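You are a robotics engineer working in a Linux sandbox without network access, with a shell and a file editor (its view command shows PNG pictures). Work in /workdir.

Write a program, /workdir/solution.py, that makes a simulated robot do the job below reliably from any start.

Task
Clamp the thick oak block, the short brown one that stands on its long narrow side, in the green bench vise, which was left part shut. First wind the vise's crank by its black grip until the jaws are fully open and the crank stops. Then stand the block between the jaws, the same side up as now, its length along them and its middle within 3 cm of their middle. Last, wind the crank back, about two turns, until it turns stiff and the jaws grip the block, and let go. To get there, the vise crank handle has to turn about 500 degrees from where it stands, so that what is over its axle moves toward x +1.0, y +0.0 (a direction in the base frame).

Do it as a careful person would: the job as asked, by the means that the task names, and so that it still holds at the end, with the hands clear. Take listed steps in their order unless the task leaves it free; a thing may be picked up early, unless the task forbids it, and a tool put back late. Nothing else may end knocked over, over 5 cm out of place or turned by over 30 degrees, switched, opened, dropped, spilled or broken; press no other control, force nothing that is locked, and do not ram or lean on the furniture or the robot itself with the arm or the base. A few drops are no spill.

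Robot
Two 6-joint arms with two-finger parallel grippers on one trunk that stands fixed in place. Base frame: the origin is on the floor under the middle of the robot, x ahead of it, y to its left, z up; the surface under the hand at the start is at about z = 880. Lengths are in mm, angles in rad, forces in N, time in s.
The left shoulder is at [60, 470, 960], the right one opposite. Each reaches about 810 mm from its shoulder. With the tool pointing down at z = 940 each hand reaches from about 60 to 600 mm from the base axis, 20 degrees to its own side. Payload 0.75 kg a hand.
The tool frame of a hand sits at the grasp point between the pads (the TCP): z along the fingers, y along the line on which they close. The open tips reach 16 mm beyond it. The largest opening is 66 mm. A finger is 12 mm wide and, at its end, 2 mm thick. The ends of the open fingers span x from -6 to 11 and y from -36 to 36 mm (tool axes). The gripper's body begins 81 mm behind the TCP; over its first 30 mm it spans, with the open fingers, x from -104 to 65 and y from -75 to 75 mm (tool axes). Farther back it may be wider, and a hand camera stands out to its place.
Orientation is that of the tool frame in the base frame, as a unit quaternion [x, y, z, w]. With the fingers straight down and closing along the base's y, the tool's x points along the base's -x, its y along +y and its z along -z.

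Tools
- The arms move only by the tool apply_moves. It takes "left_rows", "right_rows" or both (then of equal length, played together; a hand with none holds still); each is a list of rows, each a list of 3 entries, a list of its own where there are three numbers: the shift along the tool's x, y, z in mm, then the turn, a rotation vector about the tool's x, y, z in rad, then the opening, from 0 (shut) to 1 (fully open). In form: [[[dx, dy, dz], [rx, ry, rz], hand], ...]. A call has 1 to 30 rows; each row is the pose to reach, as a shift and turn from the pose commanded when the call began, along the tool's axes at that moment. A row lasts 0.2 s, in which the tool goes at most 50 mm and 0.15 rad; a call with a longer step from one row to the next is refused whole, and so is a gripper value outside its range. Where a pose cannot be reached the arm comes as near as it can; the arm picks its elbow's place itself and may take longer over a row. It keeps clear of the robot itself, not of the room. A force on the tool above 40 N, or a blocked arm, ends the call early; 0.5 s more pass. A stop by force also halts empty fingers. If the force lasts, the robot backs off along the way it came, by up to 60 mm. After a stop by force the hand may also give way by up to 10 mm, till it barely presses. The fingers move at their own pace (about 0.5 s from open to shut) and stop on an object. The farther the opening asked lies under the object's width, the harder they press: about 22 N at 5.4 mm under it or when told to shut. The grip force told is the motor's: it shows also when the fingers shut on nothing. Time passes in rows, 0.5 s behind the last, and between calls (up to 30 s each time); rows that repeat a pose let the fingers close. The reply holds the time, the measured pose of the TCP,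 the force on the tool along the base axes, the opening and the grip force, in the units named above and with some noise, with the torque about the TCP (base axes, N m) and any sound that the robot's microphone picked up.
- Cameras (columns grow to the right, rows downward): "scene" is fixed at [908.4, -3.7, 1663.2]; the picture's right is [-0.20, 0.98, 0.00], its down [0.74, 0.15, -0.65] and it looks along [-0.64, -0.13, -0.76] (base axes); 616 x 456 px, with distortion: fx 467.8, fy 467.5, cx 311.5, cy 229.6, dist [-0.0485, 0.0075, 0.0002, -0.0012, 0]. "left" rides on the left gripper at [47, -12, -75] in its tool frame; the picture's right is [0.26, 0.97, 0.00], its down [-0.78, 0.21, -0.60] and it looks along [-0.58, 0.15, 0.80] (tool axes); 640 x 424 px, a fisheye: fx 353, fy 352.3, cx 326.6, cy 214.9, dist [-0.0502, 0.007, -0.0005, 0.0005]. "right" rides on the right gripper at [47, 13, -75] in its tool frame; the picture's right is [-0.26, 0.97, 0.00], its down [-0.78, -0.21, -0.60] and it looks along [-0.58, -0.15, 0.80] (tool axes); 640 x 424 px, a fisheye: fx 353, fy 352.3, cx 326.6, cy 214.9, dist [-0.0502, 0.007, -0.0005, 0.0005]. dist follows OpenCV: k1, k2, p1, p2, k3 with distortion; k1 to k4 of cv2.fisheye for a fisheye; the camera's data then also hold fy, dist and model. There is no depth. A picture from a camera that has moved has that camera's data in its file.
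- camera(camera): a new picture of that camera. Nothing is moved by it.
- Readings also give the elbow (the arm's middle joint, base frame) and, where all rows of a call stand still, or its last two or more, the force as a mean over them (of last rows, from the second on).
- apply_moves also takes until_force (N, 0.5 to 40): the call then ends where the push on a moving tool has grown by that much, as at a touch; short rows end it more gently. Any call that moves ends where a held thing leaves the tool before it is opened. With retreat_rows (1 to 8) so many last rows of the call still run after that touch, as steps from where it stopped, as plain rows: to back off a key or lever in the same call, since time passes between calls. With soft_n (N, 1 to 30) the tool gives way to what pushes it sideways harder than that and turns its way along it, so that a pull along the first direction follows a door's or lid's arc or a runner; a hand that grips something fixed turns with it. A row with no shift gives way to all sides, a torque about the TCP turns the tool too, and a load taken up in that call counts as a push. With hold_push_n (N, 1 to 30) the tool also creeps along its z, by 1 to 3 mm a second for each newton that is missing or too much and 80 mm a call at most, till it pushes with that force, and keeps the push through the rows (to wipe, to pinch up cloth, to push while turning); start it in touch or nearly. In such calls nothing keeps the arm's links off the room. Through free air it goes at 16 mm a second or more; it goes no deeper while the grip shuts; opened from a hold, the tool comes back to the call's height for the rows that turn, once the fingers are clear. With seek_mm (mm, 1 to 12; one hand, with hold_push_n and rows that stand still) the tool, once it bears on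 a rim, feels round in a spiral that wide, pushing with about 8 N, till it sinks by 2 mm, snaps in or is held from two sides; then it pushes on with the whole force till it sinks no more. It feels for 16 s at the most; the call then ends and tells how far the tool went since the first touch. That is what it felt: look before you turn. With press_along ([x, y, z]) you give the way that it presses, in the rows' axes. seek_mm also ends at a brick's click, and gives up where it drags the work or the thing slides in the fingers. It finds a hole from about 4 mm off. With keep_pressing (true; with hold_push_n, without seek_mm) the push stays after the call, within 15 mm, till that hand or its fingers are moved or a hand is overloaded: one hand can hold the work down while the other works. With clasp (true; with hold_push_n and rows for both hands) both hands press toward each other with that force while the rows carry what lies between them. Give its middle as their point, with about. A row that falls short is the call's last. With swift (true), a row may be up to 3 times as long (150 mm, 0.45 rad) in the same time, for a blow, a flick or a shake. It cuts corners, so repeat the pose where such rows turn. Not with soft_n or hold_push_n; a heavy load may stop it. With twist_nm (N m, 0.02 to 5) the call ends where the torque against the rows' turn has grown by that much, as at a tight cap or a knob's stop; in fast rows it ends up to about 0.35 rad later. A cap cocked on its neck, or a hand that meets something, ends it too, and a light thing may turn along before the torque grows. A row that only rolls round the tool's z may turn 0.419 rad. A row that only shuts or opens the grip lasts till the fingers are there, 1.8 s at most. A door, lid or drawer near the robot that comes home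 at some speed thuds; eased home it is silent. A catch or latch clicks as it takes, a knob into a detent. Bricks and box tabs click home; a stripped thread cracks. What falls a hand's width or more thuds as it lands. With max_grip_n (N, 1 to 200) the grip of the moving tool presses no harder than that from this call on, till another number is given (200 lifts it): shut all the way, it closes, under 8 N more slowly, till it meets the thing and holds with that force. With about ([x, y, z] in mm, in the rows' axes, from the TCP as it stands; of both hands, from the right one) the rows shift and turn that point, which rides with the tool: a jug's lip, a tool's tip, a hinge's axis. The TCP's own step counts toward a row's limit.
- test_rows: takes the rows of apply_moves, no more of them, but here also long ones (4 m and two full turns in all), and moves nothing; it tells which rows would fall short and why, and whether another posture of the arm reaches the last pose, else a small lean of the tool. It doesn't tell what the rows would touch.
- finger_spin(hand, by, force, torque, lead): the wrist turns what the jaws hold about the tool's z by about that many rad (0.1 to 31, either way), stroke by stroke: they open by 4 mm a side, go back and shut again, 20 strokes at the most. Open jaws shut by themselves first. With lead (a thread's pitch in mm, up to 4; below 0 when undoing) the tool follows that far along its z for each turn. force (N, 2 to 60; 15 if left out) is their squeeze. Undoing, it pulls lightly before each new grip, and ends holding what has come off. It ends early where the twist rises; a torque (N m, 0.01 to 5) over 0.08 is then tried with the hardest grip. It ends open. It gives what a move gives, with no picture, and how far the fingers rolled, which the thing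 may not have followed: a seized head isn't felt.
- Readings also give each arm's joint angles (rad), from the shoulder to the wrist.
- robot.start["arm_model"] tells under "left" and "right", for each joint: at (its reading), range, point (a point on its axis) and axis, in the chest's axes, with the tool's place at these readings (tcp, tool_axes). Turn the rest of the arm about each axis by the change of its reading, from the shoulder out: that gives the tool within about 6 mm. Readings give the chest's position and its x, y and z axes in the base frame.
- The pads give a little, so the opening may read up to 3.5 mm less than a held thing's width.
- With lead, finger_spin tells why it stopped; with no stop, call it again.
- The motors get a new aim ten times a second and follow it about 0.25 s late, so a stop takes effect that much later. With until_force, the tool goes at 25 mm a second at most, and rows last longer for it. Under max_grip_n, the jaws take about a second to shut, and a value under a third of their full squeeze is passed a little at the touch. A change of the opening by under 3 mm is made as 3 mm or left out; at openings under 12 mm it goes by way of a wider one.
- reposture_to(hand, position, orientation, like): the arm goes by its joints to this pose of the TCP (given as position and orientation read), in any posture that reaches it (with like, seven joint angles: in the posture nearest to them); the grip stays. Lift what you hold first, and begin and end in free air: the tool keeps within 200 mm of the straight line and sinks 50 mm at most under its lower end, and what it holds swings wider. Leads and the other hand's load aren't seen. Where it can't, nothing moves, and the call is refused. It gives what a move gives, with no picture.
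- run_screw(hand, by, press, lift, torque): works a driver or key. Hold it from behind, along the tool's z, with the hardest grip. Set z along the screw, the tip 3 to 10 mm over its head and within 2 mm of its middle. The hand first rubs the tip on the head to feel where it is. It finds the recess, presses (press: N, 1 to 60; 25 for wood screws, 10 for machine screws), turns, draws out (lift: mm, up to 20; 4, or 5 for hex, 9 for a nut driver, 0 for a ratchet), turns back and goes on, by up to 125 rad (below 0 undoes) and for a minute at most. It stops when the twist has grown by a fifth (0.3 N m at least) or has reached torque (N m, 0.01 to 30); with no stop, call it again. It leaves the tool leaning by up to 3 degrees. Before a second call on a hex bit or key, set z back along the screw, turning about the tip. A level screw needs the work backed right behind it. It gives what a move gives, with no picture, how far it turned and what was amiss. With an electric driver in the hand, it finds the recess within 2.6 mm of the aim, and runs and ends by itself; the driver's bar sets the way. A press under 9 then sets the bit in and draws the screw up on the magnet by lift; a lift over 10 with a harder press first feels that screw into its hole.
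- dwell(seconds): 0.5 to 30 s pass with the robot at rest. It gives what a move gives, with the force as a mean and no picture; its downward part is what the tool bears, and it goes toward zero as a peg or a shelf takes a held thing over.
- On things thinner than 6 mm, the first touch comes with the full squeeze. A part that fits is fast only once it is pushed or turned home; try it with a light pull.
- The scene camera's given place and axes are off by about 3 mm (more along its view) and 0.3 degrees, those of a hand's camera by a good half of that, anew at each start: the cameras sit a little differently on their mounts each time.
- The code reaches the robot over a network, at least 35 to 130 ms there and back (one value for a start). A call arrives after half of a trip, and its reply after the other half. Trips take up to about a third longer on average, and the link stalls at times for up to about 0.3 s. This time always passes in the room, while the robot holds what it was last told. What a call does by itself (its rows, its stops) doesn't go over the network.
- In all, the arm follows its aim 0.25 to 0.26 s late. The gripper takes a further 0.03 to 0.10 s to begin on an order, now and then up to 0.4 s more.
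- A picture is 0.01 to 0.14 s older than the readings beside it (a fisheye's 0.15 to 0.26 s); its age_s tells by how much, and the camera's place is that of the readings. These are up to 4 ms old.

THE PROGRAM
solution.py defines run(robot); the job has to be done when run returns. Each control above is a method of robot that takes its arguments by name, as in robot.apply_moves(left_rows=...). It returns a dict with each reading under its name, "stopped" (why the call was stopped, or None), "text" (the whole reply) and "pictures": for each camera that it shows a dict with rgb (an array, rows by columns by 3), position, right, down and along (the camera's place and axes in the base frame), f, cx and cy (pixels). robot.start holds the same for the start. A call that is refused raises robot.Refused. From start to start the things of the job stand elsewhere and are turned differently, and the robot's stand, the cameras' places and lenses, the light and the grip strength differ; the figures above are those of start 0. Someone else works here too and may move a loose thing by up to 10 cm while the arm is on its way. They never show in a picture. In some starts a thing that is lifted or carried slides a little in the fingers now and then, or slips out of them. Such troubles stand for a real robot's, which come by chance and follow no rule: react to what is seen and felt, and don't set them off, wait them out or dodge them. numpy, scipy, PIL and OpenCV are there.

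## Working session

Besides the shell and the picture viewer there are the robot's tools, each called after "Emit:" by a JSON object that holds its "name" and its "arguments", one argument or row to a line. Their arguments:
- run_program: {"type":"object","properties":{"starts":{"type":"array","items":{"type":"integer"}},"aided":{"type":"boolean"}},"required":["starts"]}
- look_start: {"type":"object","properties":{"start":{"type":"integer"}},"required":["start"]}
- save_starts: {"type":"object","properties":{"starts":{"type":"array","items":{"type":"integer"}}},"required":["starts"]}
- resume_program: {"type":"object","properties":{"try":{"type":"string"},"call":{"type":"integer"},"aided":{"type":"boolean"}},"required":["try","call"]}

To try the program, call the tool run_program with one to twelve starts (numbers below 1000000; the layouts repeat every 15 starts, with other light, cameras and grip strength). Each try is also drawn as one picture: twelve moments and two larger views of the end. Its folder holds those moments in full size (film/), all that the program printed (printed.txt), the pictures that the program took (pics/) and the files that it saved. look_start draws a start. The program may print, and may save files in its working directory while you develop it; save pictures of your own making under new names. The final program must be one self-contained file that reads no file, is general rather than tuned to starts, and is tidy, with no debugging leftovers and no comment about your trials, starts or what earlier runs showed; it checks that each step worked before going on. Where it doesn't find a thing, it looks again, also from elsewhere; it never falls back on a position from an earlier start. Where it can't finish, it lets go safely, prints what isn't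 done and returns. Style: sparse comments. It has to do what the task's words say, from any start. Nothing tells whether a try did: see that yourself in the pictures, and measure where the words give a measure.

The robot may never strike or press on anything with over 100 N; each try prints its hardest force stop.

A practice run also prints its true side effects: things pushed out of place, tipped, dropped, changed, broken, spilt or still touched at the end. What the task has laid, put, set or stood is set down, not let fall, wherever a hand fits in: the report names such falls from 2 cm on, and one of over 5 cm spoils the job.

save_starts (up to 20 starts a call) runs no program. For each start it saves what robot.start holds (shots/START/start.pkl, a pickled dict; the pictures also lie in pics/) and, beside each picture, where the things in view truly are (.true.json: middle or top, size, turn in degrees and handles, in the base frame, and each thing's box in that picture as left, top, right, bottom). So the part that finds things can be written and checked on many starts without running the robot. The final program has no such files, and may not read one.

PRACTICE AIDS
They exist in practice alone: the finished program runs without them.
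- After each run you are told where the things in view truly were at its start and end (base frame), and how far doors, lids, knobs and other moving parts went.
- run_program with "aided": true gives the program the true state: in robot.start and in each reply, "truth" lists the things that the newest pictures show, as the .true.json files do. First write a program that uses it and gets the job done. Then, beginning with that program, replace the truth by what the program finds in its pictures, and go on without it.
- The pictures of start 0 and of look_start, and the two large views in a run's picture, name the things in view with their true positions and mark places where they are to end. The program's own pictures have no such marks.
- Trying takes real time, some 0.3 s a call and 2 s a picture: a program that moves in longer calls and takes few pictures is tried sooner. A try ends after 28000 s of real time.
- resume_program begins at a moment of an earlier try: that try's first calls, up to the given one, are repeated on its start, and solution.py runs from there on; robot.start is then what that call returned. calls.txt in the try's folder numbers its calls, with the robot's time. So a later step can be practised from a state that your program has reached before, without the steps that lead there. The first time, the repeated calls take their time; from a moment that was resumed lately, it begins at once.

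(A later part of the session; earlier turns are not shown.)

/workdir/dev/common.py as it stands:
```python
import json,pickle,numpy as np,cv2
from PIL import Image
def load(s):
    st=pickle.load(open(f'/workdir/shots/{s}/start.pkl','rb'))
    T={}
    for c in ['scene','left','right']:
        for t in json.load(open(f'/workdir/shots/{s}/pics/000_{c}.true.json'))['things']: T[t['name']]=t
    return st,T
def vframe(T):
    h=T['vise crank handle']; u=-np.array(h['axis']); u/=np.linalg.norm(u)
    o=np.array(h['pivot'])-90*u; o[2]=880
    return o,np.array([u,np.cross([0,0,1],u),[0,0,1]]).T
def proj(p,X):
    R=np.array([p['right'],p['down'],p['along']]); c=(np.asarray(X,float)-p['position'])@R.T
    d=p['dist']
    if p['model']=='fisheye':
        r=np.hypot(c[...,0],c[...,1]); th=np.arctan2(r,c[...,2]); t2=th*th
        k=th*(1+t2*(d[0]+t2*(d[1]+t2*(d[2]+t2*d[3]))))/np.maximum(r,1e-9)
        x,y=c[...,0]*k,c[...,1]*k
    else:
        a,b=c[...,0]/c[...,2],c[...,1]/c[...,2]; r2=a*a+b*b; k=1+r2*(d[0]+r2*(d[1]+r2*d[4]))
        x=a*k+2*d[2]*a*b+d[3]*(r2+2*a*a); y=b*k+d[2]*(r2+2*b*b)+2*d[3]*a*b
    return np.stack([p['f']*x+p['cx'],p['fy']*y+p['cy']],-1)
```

```bash
cd /workdir/dev; cat p2_view.py p3_find.py
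```

```text
# ---------------------------------------------------------------- pictures

# Where the open fingers stand in the left hand's picture, as angles from its axis.
FINGERS = ([(-.295, -.3), (-.295, -.2), (-.6, .52), (-.65, .62), (-1, .62), (-1, -.23), (-.76, -.21)],
           [(.32, -.15), (.77, .15), (1, .15), (1, .62), (.35, .62), (.27, -.065)])
BINS = 16


def ramp(x, lo, hi):
    return np.clip((x - lo) / (hi - lo), 0, 1)


def sample(image, xy):
    flat = xy.reshape(len(xy), -1, 2).astype(np.float32)
    return cv2.remap(image, flat, None, cv2.INTER_LINEAR).reshape(xy.shape[:-1] + image.shape[2:])


class View:
    def __init__(self, picture, camera):
        self.camera, self.rgb = camera, picture["rgb"]
        axes = np.array([picture["right"], picture["down"], picture["along"]], float).T
        self.pose = Pose(picture["position"], Rotation.from_matrix(axes).as_matrix())
        self.f = np.array([picture["f"], picture.get("fy", picture["f"])])
        self.c = np.array([picture["cx"], picture["cy"]])
        self.dist = np.pad(np.array(picture.get("dist", []), float), (0, 5))
        self.fisheye = picture.get("model") == "fisheye"

        image = cv2.GaussianBlur(self.rgb.astype(np.float32), (0, 0), 0.9)
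        self.tone = 20 * np.sqrt(image + 12)
        r, g, b = np.moveaxis(np.log(cv2.GaussianBlur(image, (0, 0), 0.8) + 8), 2, 0)
        self.redness = r - g
        green = ramp(g - r, 0.04, 0.16) * ramp(g - b, -0.25, -0.12) * ramp(g - b, 0.45, 0.3)
        black = ramp(image.mean(2), 115, 60)
        wood = ramp(r - g, 0.03, 0.12) * ramp(r - b, 0.12, 0.3) * ramp(r, 3.3, 3.8)
        self.colour = np.dstack([np.ones_like(r), green, black, wood]).astype(np.float32)

        free = np.ones(r.shape, np.uint8)
        if camera != "scene":
            mirror = np.array([1 if camera == "left" else -1, 1])
            for finger in FINGERS:
                cv2.fillPoly(free, [(np.array(finger) * mirror * self.f + self.c).astype(np.int32)], 0)
            rows, cols = np.indices(r.shape)
            free[np.hypot((cols - self.c[0]) / self.f[0], (rows - self.c[1]) / self.f[1]) > 1.02] = 0
        self.free = cv2.erode(free, np.ones((7, 7)), borderValue=0).astype(np.float32)
        self.maps = {}

    def project(self, X):
        x, y, z = np.moveaxis(self.pose.inv()(X), -1, 0)
        k = self.dist
        if self.fisheye:
            r = np.hypot(x, y) + 1e-9
            t = np.arctan2(r, z)
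            s = t * (1 + t * t * (k[0] + t * t * (k[1] + t * t * k[2]))) / r
            return np.stack([x * s, y * s], -1) * self.f + self.c
        z = np.maximum(z, 1.0)
        a, b = x / z, y / z
        q = np.minimum(a * a + b * b, 2.0)
        s = 1 + q * (k[0] + q * (k[1] + q * k[4]))
        return np.stack([a * s + 2 * k[2] * a * b + k[3] * (q + 2 * a * a),
                         b * s + k[2] * (q + 2 * b * b) + 2 * k[3] * a * b], -1) * self.f + self.c

    def lookup(self, image, xy, *lead):
        col = np.clip(xy[..., 0] + 0.5, 0, image.shape[-1] - 1).astype(int)
        row = np.clip(xy[..., 1] + 0.5, 0, image.shape[-2] - 1).astype(int)
        return image[(*lead, row, col)]

    def normals(self, edge, pose):
        xy = self.project(pose(edge.P))
        t = unit(self.project(pose(edge.P + 0.2 * edge.T)) - xy)
        n = np.stack([-t[:, 1], t[:, 0]], -1)
        out = self.project(pose(edge.P + 0.2 * edge.N)) - xy
        return xy, n * np.where((n * out).sum(1) < 0, -1, 1)[:, None]

    @staticmethod
    def evidence(across, along, inside, outside, kind):
        """How much a colour step looks like the edge of a thing of this kind."""
        step = across / (across + 5.0) * across ** 2 / (across ** 2 + 2 * along ** 2 + 1e-3)
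        trust = np.choose(kind, [0.55, 1.0, 1.0, 1.0])
        return step * trust * inside * (1 - np.choose(kind, [0.0, 1.0, 0.4, 0.0]) * outside)

    def edge_maps(self, slack):
        """Edge evidence by kind and direction, spread by slack pixels."""
        if slack not in self.maps:
            gx, gy = (cv2.Sobel(self.tone, -1, *d) / 8 for d in ((1, 0), (0, 1)))
            xx, xy, yy = (cv2.blur((a * b).sum(2), (2, 2)) for a, b in ((gx, gx), (gx, gy), (gy, gy)))
            maps = np.zeros((4, BINS) + xx.shape, np.float32)
            disc = cv2.getStructuringElement(cv2.MORPH_ELLIPSE, (slack + 1, slack + 1))
            for k in range(BINS):
                c, s = float(np.cos(k * 2 * np.pi / BINS)), float(np.sin(k * 2 * np.pi / BINS))
                across = np.maximum(c * c * xx + 2 * c * s * xy + s * s * yy, 0)
                across, along = np.sqrt(across), np.sqrt(np.maximum(xx + yy - across, 0))
                inside, outside = (np.roll(self.colour, (round(d * s), round(d * c)), (0, 1)) for d in (3, -3))
                for kind in range(4):
                    e = self.evidence(across, along, inside[..., kind], outside[..., kind], kind)
                    e = cv2.GaussianBlur(cv2.dilate(e.astype(np.float32), disc), (0, 0), slack / 2)
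                    maps[kind, k] = (e - 0.18) * self.free
            self.maps[slack] = maps
        return self.maps[slack]

    def rough(self, edge, pose, points, slack):
        """Scores of many placings (rows of points) of one outline."""
        n = self.normals(edge, pose)[1]
        bins = np.round(np.arctan2(n[:, 1], n[:, 0]) * BINS / (2 * np.pi)).astype(int) % BINS
        return self.lookup(self.edge_maps(slack), self.project(points), edge.kind, bins).sum(-1)

    def profiles(self, xy, n, kind, span):
        """Edge peaks along each normal: their offsets and their evidence."""
        s = np.arange(-span - 3, span + 4.0)
        line = xy[:, None] + s[:, None] * n[:, None]
        t = np.stack([-n[:, 1], n[:, 0]], -1)[:, None] * 1.5
        left, mid, right = (sample(self.tone, line + d * t) for d in (-1, 0, 1))
        mean = (left + mid + right) / 3
        g = norm(mean[:, 2:] - mean[:, :-2]) / 2
        before, across, after = g[:, 1:-3], g[:, 2:-2], g[:, 3:-1]
        along = norm(right - left)[:, 3:-3] / 3
        colour = sample(self.colour, line)[np.arange(len(xy)), :, kind]
        e = self.evidence(across, along, colour[:, :-6], colour[:, 6:], kind[:, None])
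        e *= (across >= before) & (across > after) & (sample(self.free, line)[:, 3:-3] > 0.9)
        fine = 0.5 * (before - after) / np.minimum(before - 2 * across + after, -1e-6)
        return s[3:-3] + np.clip(fine, -0.5, 0.5), e


# ---------------------------------------------------------------- fitting shapes to pictures

Fit = namedtuple("Fit", "pose angle score match count spread")


def freedoms(pose, shift=(0, 0, 0), tilt=(0, 0, 0), about=None, crank=0.0):
    """Standard deviations (mm, degrees; base axes) as columns of turn, shift and crank angle."""
    arm = np.zeros(3) if about is None else pose.p - about
    cols = [np.r_[0, 0, 0, EYE[i] * s, 0] for i, s in enumerate(shift) if s]
    cols += [np.r_[EYE[i], np.cross(EYE[i], arm), 0] * rad(s) for i, s in enumerate(tilt) if s]
    cols += [np.r_[np.zeros(6), rad(crank)]] if crank else []
    return np.array(cols).T


def varied(pose, angle, step):
    return Pose(pose.p + step[3:6], rot(step[:3]) @ pose.R), angle + step[6]


def crank_rates(edge):
    swing = np.cross([-1.0, 0, 0], edge.P - UP * AXLE_Z) * (edge.link == 2)[:, None]
    return swing - np.outer(edge.link > 0, EYE[0]) * LEAD


def refine(view, shape, pose0, angle0, S, x, blockers=(), widths=(7, 4, 2.5, 1.5, 1.0)):
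    """Draws a shape's outline onto the picture's edges, holding it to its prior (pose0, angle0, S)."""
    x, info = x.copy(), np.eye(len(x))
    for width in widths:
        pose, angle = varied(pose0, angle0, S @ x)
        edge = outline(shape(angle), pose, view, blockers)
        xy, n = view.normals(edge, pose)
        seen = view.lookup(view.free, xy) > 0
        if seen.sum() < 12:
            return Fit(pose, angle, -1.0, 0.0, 0, S)
        edge, xy, n = Outline(*(a[seen] for a in edge)), xy[seen], n[seen]
        offsets, e = view.profiles(xy, n, edge.kind, int(3 * width + 2))
        X = pose(edge.P)
        G = np.stack([((view.project(X + 0.1 * d) - xy) * n).sum(1) * 10 for d in EYE], 1)
        J = np.column_stack([np.cross(X - pose.p, G), G, (crank_rates(edge) @ pose.R.T * G).sum(1)]) @ S
        dx = np.zeros_like(x)
        for _ in range(5):
            w = e ** 2 * np.exp(-0.5 * ((offsets - (J @ dx)[:, None]) / width) ** 2)
            total = w.sum(1)
            aim = (w * offsets).sum(1) / (total + 1e-9)
            weight = total / (total + 0.08) * 0.3 / width ** 2
            info = np.eye(len(x)) + J.T @ (J * weight[:, None])
            dx = np.linalg.solve(info, J.T @ (weight * aim) - x)
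        x += dx
    match = (e * np.exp(-0.5 * ((offsets - (J @ dx)[:, None]) / 1.3) ** 2)).max(1)
    spread = S @ np.linalg.cholesky(np.linalg.inv(info))
    return Fit(*varied(pose0, angle0, S @ x), (match - 0.12).sum() - 0.5 * x @ x, match.mean(), len(match), spread)


def search(view, shape, pose, angle, S, blockers=(), draws=4000, keep=5):
    """Best fit of a shape near a guess: random placings are scored, the best ones refined."""
    edge = outline(shape(angle), pose, view, blockers, spacing=9.0)
    if len(edge.P) < 6:
        return Fit(pose, angle, -1.0, 0.0, 0, S)
    rng = np.random.default_rng(0)
    rates = crank_rates(edge)

    def scores(xs, slack):
        steps = xs @ S.T
        local = edge.P + steps[:, 6, None, None] * rates
        turns = Rotation.from_rotvec(steps[:, :3]).as_matrix() @ pose.R
        points = local @ turns.transpose(0, 2, 1) + (pose.p + steps[:, 3:6])[:, None]
        return view.rough(edge, pose, points, slack) - 0.25 * (xs * xs).sum(1)

    slack = 4 if view.camera == "scene" else 8
    xs = rng.normal(size=(draws, S.shape[1]))
    xs = xs[np.argsort(-scores(xs, slack))[:24]]
    for scale in (0.35, 0.2, 0.12):
        tries = xs[:, None] + scale * rng.normal(size=(len(xs), 50, len(xs[0]))) * (np.arange(50) > 0)[:, None]
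        got = scores(tries.reshape(-1, len(xs[0])), slack).reshape(len(xs), 50)
        xs, best = tries[np.arange(len(xs)), got.argmax(1)], got.max(1)
    starts, marks = [np.zeros(S.shape[1])], []
    for x in xs[np.argsort(-best)]:
        mark = view.project(varied(pose, angle, S @ x)[0](edge.P))
        if len(marks) < keep and all(norm(mark - m).mean() > slack for m in marks):
            marks.append(mark)
            starts.append(x)
    return max((refine(view, shape, pose, angle, S, x, blockers) for x in starts), key=lambda fit: fit.score)


def support(view, parts, pose, blockers=(), part=None):
    """Mean edge evidence along a placed shape's outline, or along that of one part."""
    edge = outline(parts, pose, view, blockers)
    xy, n = view.normals(edge, pose)
    use = (view.lookup(view.free, xy) > 0) & (part is None or edge.part == part % len(parts))
    if use.sum() < 5:
        return 0.0
    offsets, e = view.profiles(xy[use], n[use], edge.kind[use], 5)
    return (e * np.exp(-0.5 * (offsets / 2.0) ** 2)).max(1).mean()


def best_places(view, shape, angle, centre, offsets, yaws, blockers):
    """For each yaw, the best of the given offsets of an upright shape."""
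    places = []
    for yaw in yaws:
        pose = upright(*centre(yaw), yaw)
        edge = outline(shape(angle), pose, view, spacing=7.0)
        edge = Outline(*(a[edge.link < 2] for a in edge))
        got = view.rough(edge, pose, pose(edge.P) + offsets[:, None], 4 if view.camera == "scene" else 8)
        places.append((got.max(), pose.shifted(offsets[got.argmax()])))
    return places


def grid(xs, ys, z=0.0):
    return np.array([(x, y, z) for x in xs for y in ys], float)


def spaced(places, count, apart, turn=0.3):
    kept = []
    for _, pose in sorted(places, key=lambda place: -place[0]):
        if all(pose.gap(other)[0] > apart or pose.gap(other)[1] > turn for other in kept):
            kept.append(pose)
            if len(kept) == count:
                break
    return kept


def loose(view, pose, shift, yaw, crank=0.0):
    """Freedoms of an upright thing on the bench, with the camera's own error added."""
    own = freedoms(pose, (shift, shift, 0), (0, 0, yaw), crank=crank)
    error = (2.5, 0.3) if view.camera == "scene" else (6.0, 3.0)
    return merged(own, freedoms(pose, [error[0]] * 3, [error[1]] * 3, view.pose.p))


def merged(*sets):
    axes, sizes, _ = np.linalg.svd(np.hstack(sets), full_matrices=False)
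    return (axes * sizes)[:, sizes > 1e-7]


def find_vise(view, angle, blockers):
    """The vise anywhere in a picture."""
    spots = grid(range(100, 1000, 20), range(-900, 900, 20), BENCH + 60)
    body = spots[:, None] + grid(range(-60, 61, 20), range(-60, 61, 20))
    green = view.lookup(view.colour[..., GREEN] * view.free, view.project(body)).mean(1)
    offsets = grid(range(-54, 55, 6), range(-54, 55, 6))
    places = []
    for spot in spaced([(g, Pose(p)) for g, p in zip(green, spots) if g > 0.12], 3, 130):
        def centre(yaw):
            return spot.p + [55 * np.cos(yaw), 55 * np.sin(yaw), -60]
        places += best_places(view, vise_shape, angle, centre, offsets, rad(np.arange(0, 360, 9)), blockers)
    fits = [search(view, vise_shape, pose, angle, loose(view, pose, 8, 5), blockers, 500, 2)
            for pose in spaced(places, 5, 25)]
    return max(fits, key=lambda fit: fit.score, default=None)


def oakiness(view, pose, blockers):
    """Share of the block's face that is wood-coloured, and how much redder it is than its surround."""
    lo, hi = view.project(pose(BLOCK_CORNERS)).min(0), view.project(pose(BLOCK_CORNERS)).max(0)
    mask = np.zeros(view.free.shape, np.uint8)
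    hull = cv2.convexHull(np.clip(view.project(pose(BLOCK_CORNERS)), -3000, 3000).astype(np.int32))
    cv2.fillConvexPoly(mask, hull, 1)
    width = int(np.clip(norm(hi - lo) / 5, 9, 41))
    wood = (view.colour[..., OAK] > 0.5) & (view.free > 0)
    inner = (cv2.erode(mask, np.ones((3, 3))) > 0) & (view.free > 0)
    ring = (cv2.dilate(mask, np.ones((width, width))) > cv2.dilate(mask, np.ones((5, 5)))) & wood
    if not (inner & wood).any():
        return 0.0, 0.0
    around = np.median(view.redness[ring]) if ring.sum() > 20 else 0.0
    return wood[inner].mean(), np.mean(view.redness[inner & wood]) - around


BLOCK_CORNERS = np.array([(x, y, z) for x in (-1, 1) for y in (-1, 1) for z in (-1, 1)]) * BLOCK / 2


def find_block(view, vise, blockers, near=None):
    """Fits of the block standing anywhere on the bench, the best first."""
    z = BENCH + BLOCK[2] / 2
    tiles = grid(range(200, 950, 90), range(-810, 811, 90), z)
    offsets = grid(range(-45, 45, 5), range(-45, 45, 5))
    wood = view.lookup(view.colour[..., OAK] * view.free, view.project(tiles[:, None] + offsets)).mean(1)
    wanted = (wood > 0.15) & (vise.inv()(tiles)[:, 0] < 140)
    if near is not None:
        wanted &= norm(tiles - near) < 220
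    places = []
    for tile in tiles[wanted]:
        places += best_places(view, block_shape, 0.0, lambda _: tile, offsets, rad(np.arange(0, 180, 10)), blockers)
    fits = [search(view, block_shape, pose, 0.0, loose(view, pose, 6, 5), blockers, 300, 1)
            for pose in spaced(places, 30, 20)]
    return sorted(fits, key=lambda fit: -fit.score)
```

```bash
cd /workdir/dev; cat p4_arm.py
```

```text
# ---------------------------------------------------------------- arms

class Unfinished(Exception):
    pass


TRUNK = ([slab(-245, 180, 605, 700, 835, 0, OTHER), Rod(np.array([-205.0, 0, 835]), np.array([-205.0, 0, 1600]), 40, OTHER)],
         Pose([0, 0, 0]))
HAND_BODY = [slab(-104, -40, 30, -135, -81, 0, OTHER), slab(-45, 68, 70, -135, -75, 0, OTHER),
             slab(-22, 25, 50, -81, -35, 0, OTHER), slab(-10, 14, 34, -35, 16, 0, OTHER)]
HAND_POINTS = np.vstack([grid((-6, 11), (-36, 36), 16), grid((-20, 22), (-62, 62), -40), grid((64,), (-35, 35), -62)]
                        + [grid((-104, -60, -20, 20, 65), (-75, -25, 25, 75), z) for z in (-81, -115)]
                        + [grid((-45, 45), (-45, 45), z) for z in (-160, -215)])


def distance(points, things):
    """Least distance of the points from a list of (shape, pose)."""
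    least = np.inf
    for shape, pose in things:
        local = pose.inv()(points)
        for part in shape:
            if isinstance(part, Box):
                over = np.maximum(part.lo - local, local - part.hi)
                d = norm(np.maximum(over, 0)) + np.minimum(over.max(1), 0)
            else:
                span = part.b - part.a
                d = norm(local - part.a - np.outer(np.clip((local - part.a) @ span / (span @ span), 0, 1), span)) - part.r
            least = min(least, d.min())
    return least


def swing(a, b, axis):
    return np.arctan2(np.cross(a, b) @ axis, a @ b - (a @ axis) * (b @ axis))


def wrap(angle):
    return (angle + np.pi) % (2 * np.pi) - np.pi


def leaning(tilt):
    """Tool axes with the fingers down and leaning toward +x."""
    return rot([0, np.pi - rad(tilt), 0])


class Arm:
    JOINTS = [0, 1, 3, 4, 5, 6]

    def __init__(self, robot, side):
        self.robot, self.side = robot, side
        model = robot.start["arm_model"][side]
        chest = Pose(robot.start["chest position"], np.array(robot.start["chest axes"]).T)
        self.limits = np.array(model["range"])[self.JOINTS]
        self.points = chest(np.array(model["point"])[self.JOINTS])
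        self.axes = unit(np.array(model["axis"])[self.JOINTS] @ chest.R.T)
        self.tool = chest * Pose(model["tcp"], Rotation.from_matrix(np.array(model["tool_axes"]).T).as_matrix())
        self.tool, self.points, self.axes = self.chain(-np.array(model["at"])[self.JOINTS])
        self.shoulder = self.points[1]
        self.read(robot.start)
        self.aim, self.opening = self.pose, 1.0
        eye = View(robot.start["pictures"][side], side).pose if side in robot.start["pictures"] else None
        self.mount = self.pose.inv() * eye

    def chain(self, q):
        frame, points, axes = Pose([0, 0, 0]), [], []
        for point, axis, angle in zip(self.points, self.axes, q):
            points.append(frame(point))
            axes.append(frame.R @ axis)
            turn = rot(axis * angle)
            frame = frame * Pose(point - turn @ point, turn)
        return frame * self.tool, np.array(points), np.array(axes)

    def solve(self, pose):
        """Joint angles for a pose, elbow up and wrist unflipped; None where it is out of reach."""
        a, (_, shoulder, elbow, _, wrist, _) = self.axes, self.points
        turn = pose.R @ self.tool.R.T
        target = pose.p + turn @ (wrist - self.tool.p) - shoulder
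        upper, lower = elbow - shoulder, wrist - elbow
        cosine = (target @ target - upper @ upper - lower @ lower) / (2 * norm(upper) * norm(lower))
        if abs(cosine) >= 1:
            return None
        q0 = swing(np.cross(a[1], UP), target, a[0])
        q2 = np.arccos(cosine) - swing(upper, lower, a[2])
        q1 = swing(upper + rot(a[2] * q2) @ lower, rot(-a[0] * q0) @ target, a[1])
        rest = (rot(a[0] * q0) @ rot(a[1] * q1) @ rot(a[2] * q2)).T @ turn
        q4 = np.arccos(np.clip(a[3] @ rest @ a[5] * np.sign(a[3] @ a[5]), -1, 1))
        q3 = swing(rot(a[4] * q4) @ a[5], rest @ a[5], a[3])
        q5 = swing(a[4], (rot(a[3] * q3) @ rot(a[4] * q4)).T @ rest @ a[4], a[5])
        return np.array([q0, q1, q2, q3, q4, q5])

    def ease(self, q):
        """Margin (rad) of a posture from joint limits, a straight elbow and a straight wrist."""
        if q is None:
            return -1.0
        return min((q - self.limits[:, 0]).min(), (self.limits[:, 1] - q).min(), 0.6 * (q[2] - 0.2), q[4] - 0.2)

    def hull(self, q):
        pose, points, _ = self.chain(q)
        forearm = points[2] + np.outer([0, 0.25, 0.5, 0.75], points[4] - points[2])
        return np.vstack([pose(HAND_POINTS), forearm - 35 * UP, forearm + 35 * UP])

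    def solids(self, q=None):
        pose, points, _ = self.chain(self.q if q is None else q)
        ends = [self.shoulder - 120 * UP, self.shoulder, points[2], points[4], pose([0, 0, -120])]
        links = [Rod(a, b, r, OTHER) for a, b, r in zip(ends, ends[1:], (70, 40, 40, 40))]
        return [(links, Pose([0, 0, 0])), (HAND_BODY, pose)]

    def read(self, reply):
        name = self.side + "_"
        self.pose = Pose(reply[name + "position"], Rotation.from_quat(reply[name + "orientation"]).as_matrix())
        self.q = np.array(reply[name + "joint angles"])[self.JOINTS]
        self.force = np.array(reply.get(name + "mean force", reply[name + "ft_force"]))
        self.width = reply[name + "width"]

    def play(self, poses, opening=None, **options):
        """Runs through the poses, one a row. Returns why it stopped early, or None."""
        if opening is not None:
            self.opening = opening
        for i in range(0, len(poses), 30):
            part, back = poses[i:i + 30], self.aim.inv()
            rows = [[(back * pose).p.tolist(), rotvec((back * pose).R).tolist(), self.opening] for pose in part]
            reply = self.robot.apply_moves(**{self.side + "_rows": rows}, **options)
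            self.read(reply)
            self.aim = self.pose if reply["stopped"] else part[-1]
            if reply["stopped"] or "short" in reply["text"]: LOG(self.side, "REPLY", reply["stopped"], reply["text"].split("]]")[-1])  # DBG
            if reply["stopped"]:
                return reply["stopped"]
        return None

    @staticmethod
    def line(start, goal, step):
        turn = rotvec(start.R.T @ goal.R)
        n = max(1, int(np.ceil(max(norm(goal.p - start.p) / step, norm(turn) / 0.13))))
        return [Pose(start.p + (goal.p - start.p) * i / n, start.R @ rot(turn * i / n)) for i in range(1, n + 1)]

    def through(self, goals, step=30.0, opening=None, hold=1):
        poses, last = [], self.aim
        for goal in goals:
            poses += self.line(last, goal, step)
            last = goal
        return self.play(poses + [last] * hold, opening)

    def aim_for(self, goal, gain=1.0):
        """The command that makes up for the present difference between reading and goal."""
        turn = rot(gain * rotvec(goal.R @ self.pose.R.T))
        return Pose(self.aim.p + gain * (goal.p - self.pose.p), turn @ self.aim.R)

    def settle(self, goal, within=2.0, tries=5):
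        """Nudges the command until the soft joints read the goal."""
        for _ in range(tries):
            off, turn = self.pose.gap(goal)
            aim = self.aim_for(goal)
            if (off < within and turn < 0.008 * within) or aim.gap(goal)[0] > 35:
                break
            stopped = self.through([aim], 15.0)
            if stopped:
                return stopped
        return None

    def reach(self, goal, step=25.0, within=2.0):
        return self.through([goal], step) or self.settle(goal, within)

    def fingers(self, opening):
        return self.play([self.aim] * 4, opening)

    def route(self, goal, things, load=None):
        """Postures from here to the goal that keep clear of the things; None if none is found."""
        def room(q):
            points = self.hull(q) if load is None else np.vstack([self.hull(q), self.chain(q)[0](load)])
            return distance(points, things)

        def legs(stops):
            path = []
            for a, b in zip(stops, stops[1:]):
                n = int(np.ceil(np.abs(b - a).max() / 0.03)) + 1
                path += [a + (b - a) * i / n for i in range(1, n + 1)]
            return path

        start, end = self.solve(self.pose), self.solve(goal)
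        if end is None:
            return None
        start = self.q if start is None or np.abs(start - self.q).max() > 0.3 else start
        ends = room(start), room(end)

        def clear(path):
            for q in path[::3]:
                near = min(ends[0] + 60 * norm(q - start), ends[1] + 60 * norm(q - end))
                if room(q) < min(35.0, near - 8):
                    return False
            return True

        def lifted(pose, height):
            q = self.solve(pose.shifted(height * UP))
            return [q] if self.ease(q) > 0 else []

        rng = np.random.default_rng(0)
        options = [[]] + [lifted(self.pose, a) * (a > 0) + lifted(goal, b) * (b > 0)
                          for h in (60, 120, 200) for a, b in ((h, 0), (0, h), (h, h))]
        middle = (start + end) / 2 + [0, -0.3, -0.2, 0, 0, 0]
        options += [[middle + rng.normal(size=6) * (0.1 + i / 250)] for i in range(150)]
        for stops in options:
            if all(self.ease(q) > 0 for q in stops) and clear(legs([start] + stops + [end])):
                return legs([start] + stops + [end])
        return None

    def travel(self, goal, things, load=None, step=40.0):
        """Goes to a pose by way of the joints. Returns why it did not get there, or None."""
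        path = self.route(goal, things, load)
        if path is None:
            return "no clear way"
        marks, last = [], self.aim
        poses = [self.chain(q)[0] for q in path[:-1]] + [goal]
        for pose, after in zip(poses, poses[1:] + [None]):
            if after is None or last.gap(after)[0] > step or last.gap(after)[1] > 0.125:
                marks.append(pose)
                last = pose
        stopped = self.through(marks, step + 5)
        return stopped or ("fell short" if self.pose.gap(goal)[0] > 40 else None)
```

```bash
cd /workdir/dev; cat p5_crank.py p8_job.py dbg.py dv.py mont.py
```

```text
# ---------------------------------------------------------------- the crank

STEP = rad(15)
TILTS = (40, 50, 60, 70, 80)
ROLLS = np.arange(-8, 9) * STEP
BENCH_SHAPE = [slab(-1500, 95, 1500, -45, 0, 0, OTHER)]


def on_grip(angle, tilt, roll, back=0.0):
    """The tool on the crank's grip, in the vise's frame; the pads lie along the grip."""
    axes = rot([roll, 0, 0]) @ rot(UP * np.pi) @ leaning(tilt)
    return Pose(crank_point(angle, GRIP_X + back) + 3 * axes[:, 2] * [0, 1, 1], axes)


class Crank:
    """Winds in strokes: the grip is fixed to its bar, so the hand rolls with it and then takes hold anew."""

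    def __init__(self, job):
        self.job = job
        self.arm, self.ease = max(((arm, self.survey(arm)) for arm in job.arms), key=lambda e: e[1].max((0, 2)).min())
        if self.ease.max((0, 2)).min() < 0.1:
            raise Unfinished("no hand can follow the crank all the way round")
        self.seen = job.vise
        self.stance = None

    def survey(self, arm):
        """Ease of holding the grip, by tilt, crank angle and roll."""
        ease = np.full((len(TILTS), 24, len(ROLLS)), -1.0)
        for t, a, r in np.ndindex(ease.shape):
            pose = self.job.vise * on_grip(a * STEP, TILTS[t], ROLLS[r])
            q = arm.solve(pose)
            if arm.ease(q) > 0:
                points = arm.hull(q)
                room = min(distance(points, [TRUNK, (BENCH_SHAPE, self.job.vise)]) - 10,
                           distance(points[4:], [(vise_shape(a * STEP)[:-1], self.job.vise)]) - 8)
                ease[t, a, r] = min(arm.ease(q), room / 40)
        return ease

    def plan(self, way, wanted):
        """Tilt, first roll and length of the next stroke."""
        angle = self.job.angle
        first = int(np.round(angle / STEP))
        best = None
        for t, r in np.ndindex(len(TILTS), len(ROLLS)):
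            least = self.ease[t, first % 24, r]
            for n in range(1, 9):
                if not 0 <= r - way * n < len(ROLLS):
                    break
                least = min(least, self.ease[t, (first + way * n) % 24, r - way * n])
                if least < 0.08:
                    break
                length = n * STEP + way * (first * STEP - angle)
                merit = min(length, wanted) + 4 * min(least, 0.3) - abs(TILTS[t] - 55) / 150
                if best is None or merit > best[0]:
                    best = merit, TILTS[t], ROLLS[r] + first * STEP - angle, length
        if best is None:
            raise Unfinished("the hand cannot follow the crank further")
        return best[1:]

    def sight(self, wide=False):
        """Finds the crank in the hand's own picture, which also takes up the arm's error."""
        job, view = self.job, self.job.look(self.arm.side)
        fits = []
        for turns in ([0], range(1, 12)):
            for pose in (self.seen, job.vise):
                S = merged(freedoms(pose, [7] * 3, [3] * 3, self.arm.pose.p), freedoms(pose, crank=10 if wide else 6))
                fits += [search(view, vise_shape, pose, job.angle + wrap(k * np.pi / 6), S, [(BENCH_SHAPE, pose)])
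                         for k in turns]
                fit = max(fits, key=lambda fit: fit.score)
                grip = support(view, vise_shape(fit.angle), fit.pose, part=-1)
                DBG_SIGHT(job, self.arm, view, fit, grip)  # DBG
                if fit.match > 0.27 and fit.count > 60 and grip > 0.3:
                    self.seen, job.angle = fit.pose, fit.angle
                    return True
                if not wide:
                    continue
            if not wide:
                break
        return False

    def place(self, back, stance=None):
        return self.seen * on_grip(self.job.angle, *(stance or self.stance), back)

    def passable(self, goal):
        path = self.arm.line(self.arm.pose, goal, 10.0)
        postures = [self.arm.solve(pose) for pose in path]
        return all(self.arm.ease(q) > 0.03 and distance(self.arm.hull(q), [TRUNK]) > 5 for q in postures)

    def standoff(self, stance, most):
        """The farthest easy pose, up to a distance, from which the hand can go straight to the grip."""
        near = self.place(0, stance)
        axis, finger = self.seen.R[:, 0], -near.R[:, 2]
        options = [near.shifted(d * unit(way)) for d in (most, 0.75 * most, 0.55 * most)
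                   for way in (axis + finger, finger, finger + UP)]
        for pose in options:
            q = self.arm.solve(pose)
            if self.arm.ease(q) > 0.08 and distance(self.arm.hull(q), [TRUNK]) > 15:
                return pose
        return options[-1]

    def leave(self):
        if self.stance is not None:
            self.arm.through([self.place(20), self.standoff(self.stance, 110)], opening=1.0)
            self.stance = None

    def approach(self, stance):
        """Brings the open hand round the grip's free end and makes sure of where the grip is."""
        job, arm = self.job, self.arm
        if self.stance is not None and self.passable(self.place(22, stance)):
            arm.through([self.place(22), self.place(22, stance)], 20.0)
            self.stance = stance
            if self.sight():
                return True
        self.leave()
        for most in (110, 150, 80):
            before = job.angle
            if arm.travel(self.standoff(stance, most), job.obstacles(arm)) or not self.sight(wide=True):
                continue
            if abs(job.angle - before) > STEP:
                return False
            arm.reach(self.standoff(stance, 60), within=5)
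            self.sight()
            arm.reach(self.place(22, stance), within=5)
            self.stance = stance
            if self.sight():
                return True
            self.leave()
        raise Unfinished("the crank's grip was not found")

    def take(self, stance):
        if not self.approach(stance):
            return False
        self.arm.reach(self.place(0), 12.0, 2.5)
        LOG("  take", np.degrees(self.job.angle), stance[0], np.degrees(stance[1]), "off", self.arm.pose.p - self.place(0).p)  # DBG
        self.arm.fingers(0.0)
        if 13 < self.arm.width < 25:
            return True
        self.arm.fingers(1.0)
        return False

    def bearing(self, pose):
        _, y, z = self.seen.inv()(pose.p)
        return np.arctan2(y, z - AXLE_Z)

    def stroke(self, way, length, due):
        """Turns the held crank. Returns whether it came to a stand against the push."""
        job, arm = self.job, self.arm
        first, held, zero = job.angle, self.seen.inv() * arm.pose, self.bearing(arm.pose)

        def turned(by):
            turn = rot([-way * by, 0, 0])
            return self.seen * Pose(UP * AXLE_Z - turn @ UP * AXLE_Z - [way * by * LEAD, 0, 0], turn) * held

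        sent = done = 0.0
        stalled = False
        while sent < length + rad(LAG) and done < length - rad(4):
            goal = sent + (rad(6) if way * (due - first) - sent < rad(30) else rad(30))
            goal = min(goal, length + rad(LAG))
            stopped = arm.play([turned(by) for by in np.linspace(sent, goal, int((goal - sent) / 0.08) + 2)[1:]] + [turned(goal)])
            sent, done = goal, done + wrap(way * (self.bearing(arm.pose) - zero) - done)
            along = unit(turned(done + 0.01).p - turned(done).p)
            LOG("    sent %.0f done %.1f lead %.1f" % tuple(np.degrees([first + way * sent, first + way * done, sent - done])), "push %.0f" % (-arm.force @ along), arm.force, arm.width, arm.pose.p - arm.aim.p)  # DBG
            if stopped or arm.width < 12:
                stalled = arm.width >= 12
                break
            if sent - done > rad(STALL):
                stalled = True
                break
        job.angle = first + way * done
        tilt, roll = self.stance
        self.stance = tilt, roll - way * done
        return stalled

    def release(self):
        arm = self.arm
        arm.through([arm.pose], 10.0, hold=0)
        arm.fingers(1.0)

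    def wind(self, way, due, most):
        """Winds until the crank stands against the hand; it should near the angle due."""
        job, misses = self.job, 0
        while way * (job.angle - due) < most:
            wanted = max(way * (due - job.angle) + rad(35), rad(45))
            tilt, roll, length = self.plan(way, wanted)
            if not self.take((tilt, roll)):
                misses += 1
                if misses > 6:
                    raise Unfinished("the hand got no hold of the crank")
                continue
            stalled = self.stroke(way, length, due)
            self.release()
            if stalled:
                return True
        return False


LAG, STALL = 10, 22
class Job:
    def __init__(self, robot):
        self.robot = robot
        self.arms = [Arm(robot, "left"), Arm(robot, "right")]
        self.angle = rad(500)
        self.vise = None

    def look(self, camera):
        reply = self.robot.camera(camera=camera)
        DBG_KEEP(self, reply, camera)  # DBG
        return View(reply["pictures"][camera], camera)

    def obstacles(self, arm):
        others = [solid for other in self.arms if other is not arm for solid in other.solids()]
        return [TRUNK, (BENCH_SHAPE + vise_shape(self.angle), self.vise)] + others

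    def run(self):
        view = View(self.robot.start["pictures"]["scene"], "scene")
        fit = find_vise(view, self.angle, [s for arm in self.arms for s in arm.solids()])
        self.vise = upright(*fit.pose.p[:2], BENCH, fit.pose.yaw)
        crank = Crank(self)
        for arm in self.arms:
            if arm is not crank.arm:
                LOG(arm.travel(Pose(arm.shoulder + [240, 0, 220], leaning(0)), self.obstacles(arm)))
        LOG("open", crank.wind(-1, 0.0, rad(400)), np.degrees(self.angle))
        crank.leave()


def run(robot):
    try:
        Job(robot).run()
    except Unfinished as trouble:
        print("Not done:", trouble)
import pickle, os
np.set_printoptions(precision=1,suppress=True,linewidth=200)
def LOG(*a): print(*[round(float(x),2) if isinstance(x,(float,np.floating)) else x for x in a])
_N=[0]; TRUTH={}
def DBG_KEEP(job,reply,camera):
    _N[0]+=1; TRUTH.clear(); TRUTH.update({t['name']:t for t in reply.get('truth',[])})
    arms={a.side:(a.pose.p,a.pose.R,a.q,a.width) for a in job.arms}
    pickle.dump(dict(reply=reply,arms=arms,angle=job.angle,vise=None if job.vise is None else (job.vise.p,job.vise.R)),open('k%03d_%s.pkl'%(_N[0],camera),'wb'))
def DBG_DRAW(view,items,tag=''):
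    im=np.ascontiguousarray(view.rgb[...,::-1])
    for parts,pose,*bl in items:
        e=outline(parts,pose,view,bl[0] if bl else ()); xy=view.project(pose(e.P))
        for p,kd in zip(xy,e.kind):
            if np.abs(p).max()<2000: cv2.circle(im,tuple(p.round().astype(int)),1,[(255,255,0),(0,0,255),(0,255,255),(255,0,0)][kd],-1)
    cv2.imwrite('o%03d_%s%s.jpg'%(_N[0],view.camera,tag),im)
def DBG_SIGHT(job,arm,view,fit,grip):
    g=crank_point(fit.angle); h=TRUTH.get('vise crank handle')
    LOG('  sight',_N[0],'m %.2f n %d grip %.2f'%(fit.match,fit.count,grip),'ang %.1f (was %.1f)'%(np.degrees(fit.angle),np.degrees(job.angle)),'true',h and h['now'],'err',fit.pose(g)-job.vise(g),np.degrees(rotvec(fit.pose.R@job.vise.R.T)))
    DBG_DRAW(view,[(vise_shape(fit.angle),fit.pose,[(BENCH_SHAPE,fit.pose)])])
import json,pickle,glob,sys,os,time
from PIL import Image
for f in sorted(glob.glob('/workdir/dev/p[0-9]_*.py')): exec(compile(open(f).read(),f,'exec'))
from common import load
from mont import mont
np.set_printoptions(precision=1,suppress=True,linewidth=200)
def tv(T):
    h=T['vise crank handle']; u=-np.array(h['axis']); u/=np.linalg.norm(u); a=rad(h['now'])
    o=np.array(h['pivot'])-(90-LEAD*a)*u
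    return upright(o[0],o[1],880,np.arctan2(u[1],u[0])),a
def tb(T):
    b=T['oak corner block']; return upright(b['centre'][0],b['centre'][1],b['centre'][2]+.5,rad(b['yaw']))
def draw(view,items,k=2,crop=True):
    im=cv2.resize(view.rgb,None,fx=k,fy=k,interpolation=cv2.INTER_CUBIC); A=[]
    for parts,pose,*bl in items:
        e=outline(parts,pose,view,bl[0] if bl else ()); xy=view.project(pose(e.P)); A.append(xy)
        for p,kd in zip(xy,e.kind):
            if np.abs(p).max()<2000: cv2.circle(im,tuple(((p+.5)*k-.5).round().astype(int)),1 if k<3 else 2,[(0,255,255),(255,0,0),(255,255,0),(0,0,255)][kd],-1)
    if crop:
        A=np.vstack(A); lo=np.clip(A.min(0)-15,0,None)*k; hi=np.clip(A.max(0)+15,20,2000)*k
        im=im[int(lo[1]):int(hi[1]),int(lo[0]):int(hi[0])]
    return im
import sys,glob
from PIL import Image,ImageDraw
def mont(fs,cols=3,k=1.0,out='/workdir/pics/m.png'):
    w,h=int(640*k),int(440*k); W=Image.new('RGB',(w*cols,h*((len(fs)+cols-1)//cols)))
    for i,f in enumerate(fs):
        im=Image.open(f).convert('RGB') if isinstance(f,str) else Image.fromarray(f)
        s=min(w/im.width,h/im.height); im=im.resize((int(im.width*s),int(im.height*s)),Image.LANCZOS)
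        if isinstance(f,str): ImageDraw.Draw(im).text((3,3),'/'.join(f.split('/')[-3::2]),fill=(255,255,0))
        W.paste(im,((i%cols)*w,(i//cols)*h))
    W.save(out)
if __name__=='__main__': mont(sys.argv[3:],int(sys.argv[1]),float(sys.argv[2]))
```

View /workdir/start0/pics/000_scene.png

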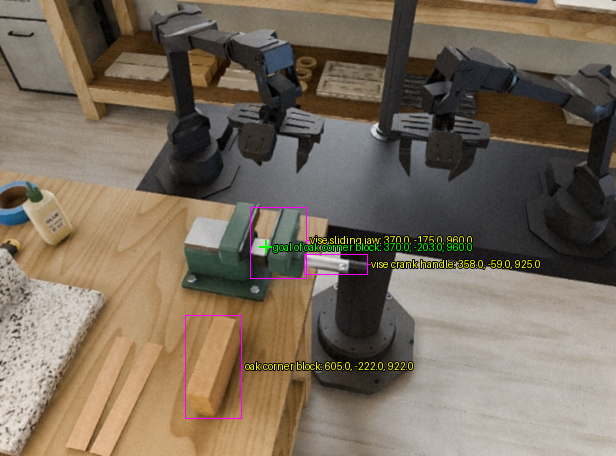

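Emit:
{"name": "run_program", "arguments": {
  "starts": [0,1],
  "aided": true
}}

```text
start 0: the program ran to its end; ended at 146 s after 79 calls; force stops 1, the hardest at 40 N; side effects: none; picture: runs/004_start0/film.png
truly, at the start (base frame, mm): vise crank handle middle [358.0, -59.0, 925.0], turned to 500.0 degrees (shut 0.0, open 2880.0); oak corner block middle [605.0, -222.0, 922.0], turned 0.0 degrees; vise jaws top [370.0, -203.0, 960.0], turned 180.0 degrees; vise sliding jaw middle [370.0, -175.0, 960.0], slid to 8.3 (shut 0.0, open 48.0)
truly, at the end (base frame, mm): vise crank handle middle [370.0, -51.0, 959.0], turned to 0.0 degrees (shut 0.0, open 2880.0); oak corner block middle [605.0, -222.0, 922.0], turned 0.0 degrees; vise jaws top [370.0, -195.0, 960.0], turned 180.0 degrees; vise sliding jaw middle [370.0, -167.0, 960.0], slid to 0.0 (shut 0.0, open 48.0); wood glue bottle middle [370.0, -670.0, 962.0], turned 160.0 degrees; masking tape roll middle [310.0, -810.0, 898.0], turned 0.0 degrees
truly, parts that move: vise crank handle turns from 0 (shut) to 2880 (open) degrees: 500 at the start, -0 to 500 on the way, 0 at the end; vise sliding jaw slides from 0 (shut) to 48 (open) mm: 8.3 at the start, 0 to 8.3 on the way, 0 at the end
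 1.5  1.8]
  take 133.49 60 2.28 off [-1.4 -0.4 -0.5]
    sent 103 done 104.7 lead 1.2 push 2 [-3.2 -2.2 -3. ] 17.5 [ 0.5 -0.2 -1.7]
    sent 73 done 72.7 lead -0.8 push 3 [-8.1 -1.6  0. ] 17.5 [ 0.4 -0.1  1.1]
    sent 43 done 44.6 lead 1.1 push 8 [-12.4   3.7   0.6] 17.5 [-1.2 -1.1 -1. ]
    sent 13 done 16.9 lead 3.4 push 14 [-16.   10.5   2.3] 17.3 [-5.  -1.5 -0.6]
  sight 7 m 0.43 n 244 grip 0.28 ang 15.2 (was 16.9) true 15.3 err [1.8 9.2 0.9] [-0.4  0.4  0.3]
  sight 7 m 0.44 n 259 grip 0.27 ang 15.1 (was 16.9) true 15.3 err [1.7 8.9 0.8] [-0.5  0.3  0.3]
  sight 8 m 0.33 n 282 grip 0.27 ang 14.9 (was 16.9) true 15.3 err [ 2.5  2.8 -0.1] [ 0.3 -0.  -0.1]
  sight 8 m 0.33 n 283 grip 0.28 ang 14.8 (was 16.9) true 15.3 err [ 2.6  1.6 -0.5] [ 0.2 -0.1 -0.1]
  sight 8 m 0.33 n 283 grip 0.28 ang 14.8 (was 16.9) true 15.3 err [ 2.6  1.6 -0.5] [ 0.2 -0.1 -0.1]
  sight 8 m 0.33 n 283 grip 0.28 ang 14.8 (was 16.9) true 15.3 err [ 2.6  1.6 -0.5] [ 0.2 -0.1 -0.1]
  sight 9 m 0.31 n 254 grip 0.28 ang 15.1 (was 16.9) true 15.3 err [2.6 2.1 0.1] [ 0.7 -0.  -0.2]
  sight 9 m 0.31 n 254 grip 0.28 ang 15.0 (was 16.9) true 15.3 err [ 2.7  0.9 -0.3] [ 0.7 -0.1 -0.2]
  sight 9 m 0.31 n 254 grip 0.28 ang 15.0 (was 16.9) true 15.3 err [ 2.7  0.9 -0.3] [ 0.7 -0.1 -0.2]
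  sight 9 m 0.31 n 254 grip 0.28 ang 15.0 (was 16.9) true 15.3 err [ 2.7  0.9 -0.3] [ 0.7 -0.1 -0.2]
  sight 10 m 0.34 n 287 grip 0.31 ang 15.2 (was 16.9) true 15.3 err [ 2.7  4.1 -0.5] [ 0.4  0.1 -0.1]
  sight 11 m 0.35 n 319 grip 0.32 ang 15.2 (was 15.2) true 15.3 err [ 2.4  3.3 -1.2] [-0.1  0.3  0. ]
  sight 12 m 0.43 n 270 grip 0.40 ang 14.9 (was 15.2) true 15.3 err [1.7 7.7 0.3] [-0.3  0.2  0.3]
  take 14.9 50 -16.94 off [ 0.8  0.1 -0. ]
    sent 9 done 13.1 lead 4.2 push 13 [-12.5  11.6  -4.4] 17.3 [-5.6 -0.7 -0.9]
    sent 3 done 7.7 lead 4.8 push 11 [-11.5   6.8  -0.7] 17.1 [-6.6 -0.9 -0.3]
    sent -3 done 2.8 lead 5.9 push 15 [-15.2   7.3  -2.9] 17.1 [-8.  -1.1  0.6]
    sent -9 done 1.5 lead 10.6 push 22 [-22.   13.5  -2. ] 16.7 [-14.3  -1.9   1.4]
left REPLY stopped in row 3 (left hand): the force on the tool passed its limit at 40 N (the readings are from after the stop); the commanded pose is now the measured one 
stops so far: 1, the hardest at 40 N
stopped in row 3 (left hand): the force on the tool passed its limit at 40 N (the readings are from after the stop); the commanded pose is now the measured one
    sent -15 done 1.6 lead 16.7 push -11 [10.7 -4.6  7.8] 16.7 [0. 0. 0.]
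open True 1.65

start 1: the program ran to its end; ended at 108 s after 66 calls; force stops 0; side effects: none; picture: runs/004_start1/film.png
truly, at the start (base frame, mm): vise crank handle middle [295.0, 211.0, 925.0], turned to 500.0 degrees (shut 0.0, open 2880.0); oak corner block middle [670.0, 298.0, 922.0], turned 45.0 degrees; vise jaws top [405.0, 118.0, 960.0], turned -135.0 degrees; vise sliding jaw middle [385.0, 138.0, 960.0], slid to 8.3 (shut 0.0, open 48.0)
truly, at the end (base frame, mm): vise crank handle middle [291.0, 215.0, 925.0], turned to 139.9 degrees (shut 0.0, open 2880.0); oak corner block middle [670.0, 298.0, 922.0], turned 45.0 degrees; vise sliding jaw middle [381.0, 142.0, 960.0], slid to 2.3 (shut 0.0, open 48.0)
truly, parts that move: vise crank handle turns from 0 (shut) to 2880 (open) degrees: 500 at the start, 139.9 to 500.2 on the way, 139.9 at the end; vise sliding jaw slides from 0 (shut) to 48 (open) mm: 8.3 at the start, 2.3 to 8.3 on the way, 2.3 at the end
None
  sight 1 m 0.37 n 219 grip 0.55 ang 500.0 (was 500.0) true 500.0 err [ -9.  -14.5  -3.3] [ 0.   0.2 -3.3]
  sight 2 m 0.39 n 206 grip 0.56 ang 503.1 (was 500.0) true 500.0 err [ -9.2 -16.4  -1.6] [-1.7  2.4 -3.1]
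  sight 3 m 0.42 n 236 grip 0.55 ang 501.6 (was 503.1) true 500.0 err [ -7.6 -12.8  -2.7] [-0.7  1.1 -3.2]
  take 501.61 40 -35.0 off [1.2 1.2 0.6]
    sent 472 done 476.2 lead 4.6 push 1 [  2.9 -12.1  -3.7] 16.4 [ 3.3  1.7 -5.2]
  sight 4 m 0.41 n 218 grip 0.52 ang 477.0 (was 476.2) true 476.4 err [ -7.7 -11.7  -2.6] [ 0.   0.7 -3.3]
  take 476.97 40 -41.18 off [1.2 0.  0.7]
    sent 447 done 451.3 lead 4.3 push 4 [  0.4 -13.7  -4.6] 16.9 [ 0.9  0.5 -5.7]
    sent 417 done 420.9 lead 4.0 push 4 [  7.1 -11.3  -3.5] 16.9 [ 1.3  1.1 -6.9]
    sent 387 done 388.5 lead 1.6 push 6 [-9.9  3.8 -4.1] 16.6 [-2.   3.5 -5.7]
    sent 357 done 361.3 lead 4.4 push 9 [-18.2   6.3   2. ] 16.9 [-8.7  0.9 -2.2]
  sight 5 m 0.42 n 252 grip 0.41 ang 365.6 (was 361.3) true 365.8 err [ -3.3 -12.9  -1.5] [ 1.2 -0.1 -3. ]
  take 365.59 40 -61.33 off [-0.1  0.5  1.6]
    sent 336 done 334.8 lead -0.8 push 9 [-7.3 -1.7  7.8] 16.6 [0.5 2.3 1.4]
    sent 306 done 305.9 lead 0.3 push 6 [-13.2  13.    6.6] 16.4 [0.5 5.6 3.6]
    sent 276 done 273.9 lead -1.7 push 2 [-16.8  13.7   2.3] 16.4 [-0.8  8.5 -1.9]
    sent 246 done 244.5 lead -1.1 push 2 [-17.4  13.9   4.4] 16.4 [-2.8  6.9 -2.9]
  sight 6 m 0.51 n 159 grip 0.63 ang 247.8 (was 244.5) true 248.2 err [-0.8 -2.8 -2.7] [ 1.6 -0.7 -2.5]
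  take 247.83 40 10.55 off [-0.   0.5 -0.2]
    sent 218 done 218.8 lead 1.0 push -4 [-9.9 -1.2  4.1] 16.4 [-0.2  0.8  1.7]
    sent 188 done 189.1 lead 1.2 push -4 [-7.4  1.4  5. ] 16.4 [1.  1.3 1.3]
    sent 173 done 175.0 lead 1.7 push -3 [-4.8  1.4  4.2] 16.4 [1.8 1.6 0.1]
  sight 7 m 0.47 n 235 grip 0.59 ang 182.2 (was 175.0) true 182.2 err [-6.7 -4.3 -5.9] [ 1.8 -0.3 -2.7]
  take 182.15 50 19.96 off [ 0.6  0.4 -1.2]
    sent 162 done 164.2 lead 2.1 push -5 [-1.3 -5.8 -0.2] 16.6 [ 2.4  2.1 -0.3]
  sight 8 m 0.45 n 223 grip 0.57 ang 164.8 (was 164.2) true 164.6 err [-7.4 -4.7 -5.9] [ 1.6 -0.1 -2.7]
  take 164.77 50 15.75 off [-1.   0.2 -1.1]
    sent 141 done 140.7 lead 0.1 push -7 [ -1.1 -13.6  -1.1] 16.6 [0.5 0.2 0.4]
left REPLY None 
left REPLY None 
left REPLY None 
Not done: the crank's grip was not found
```

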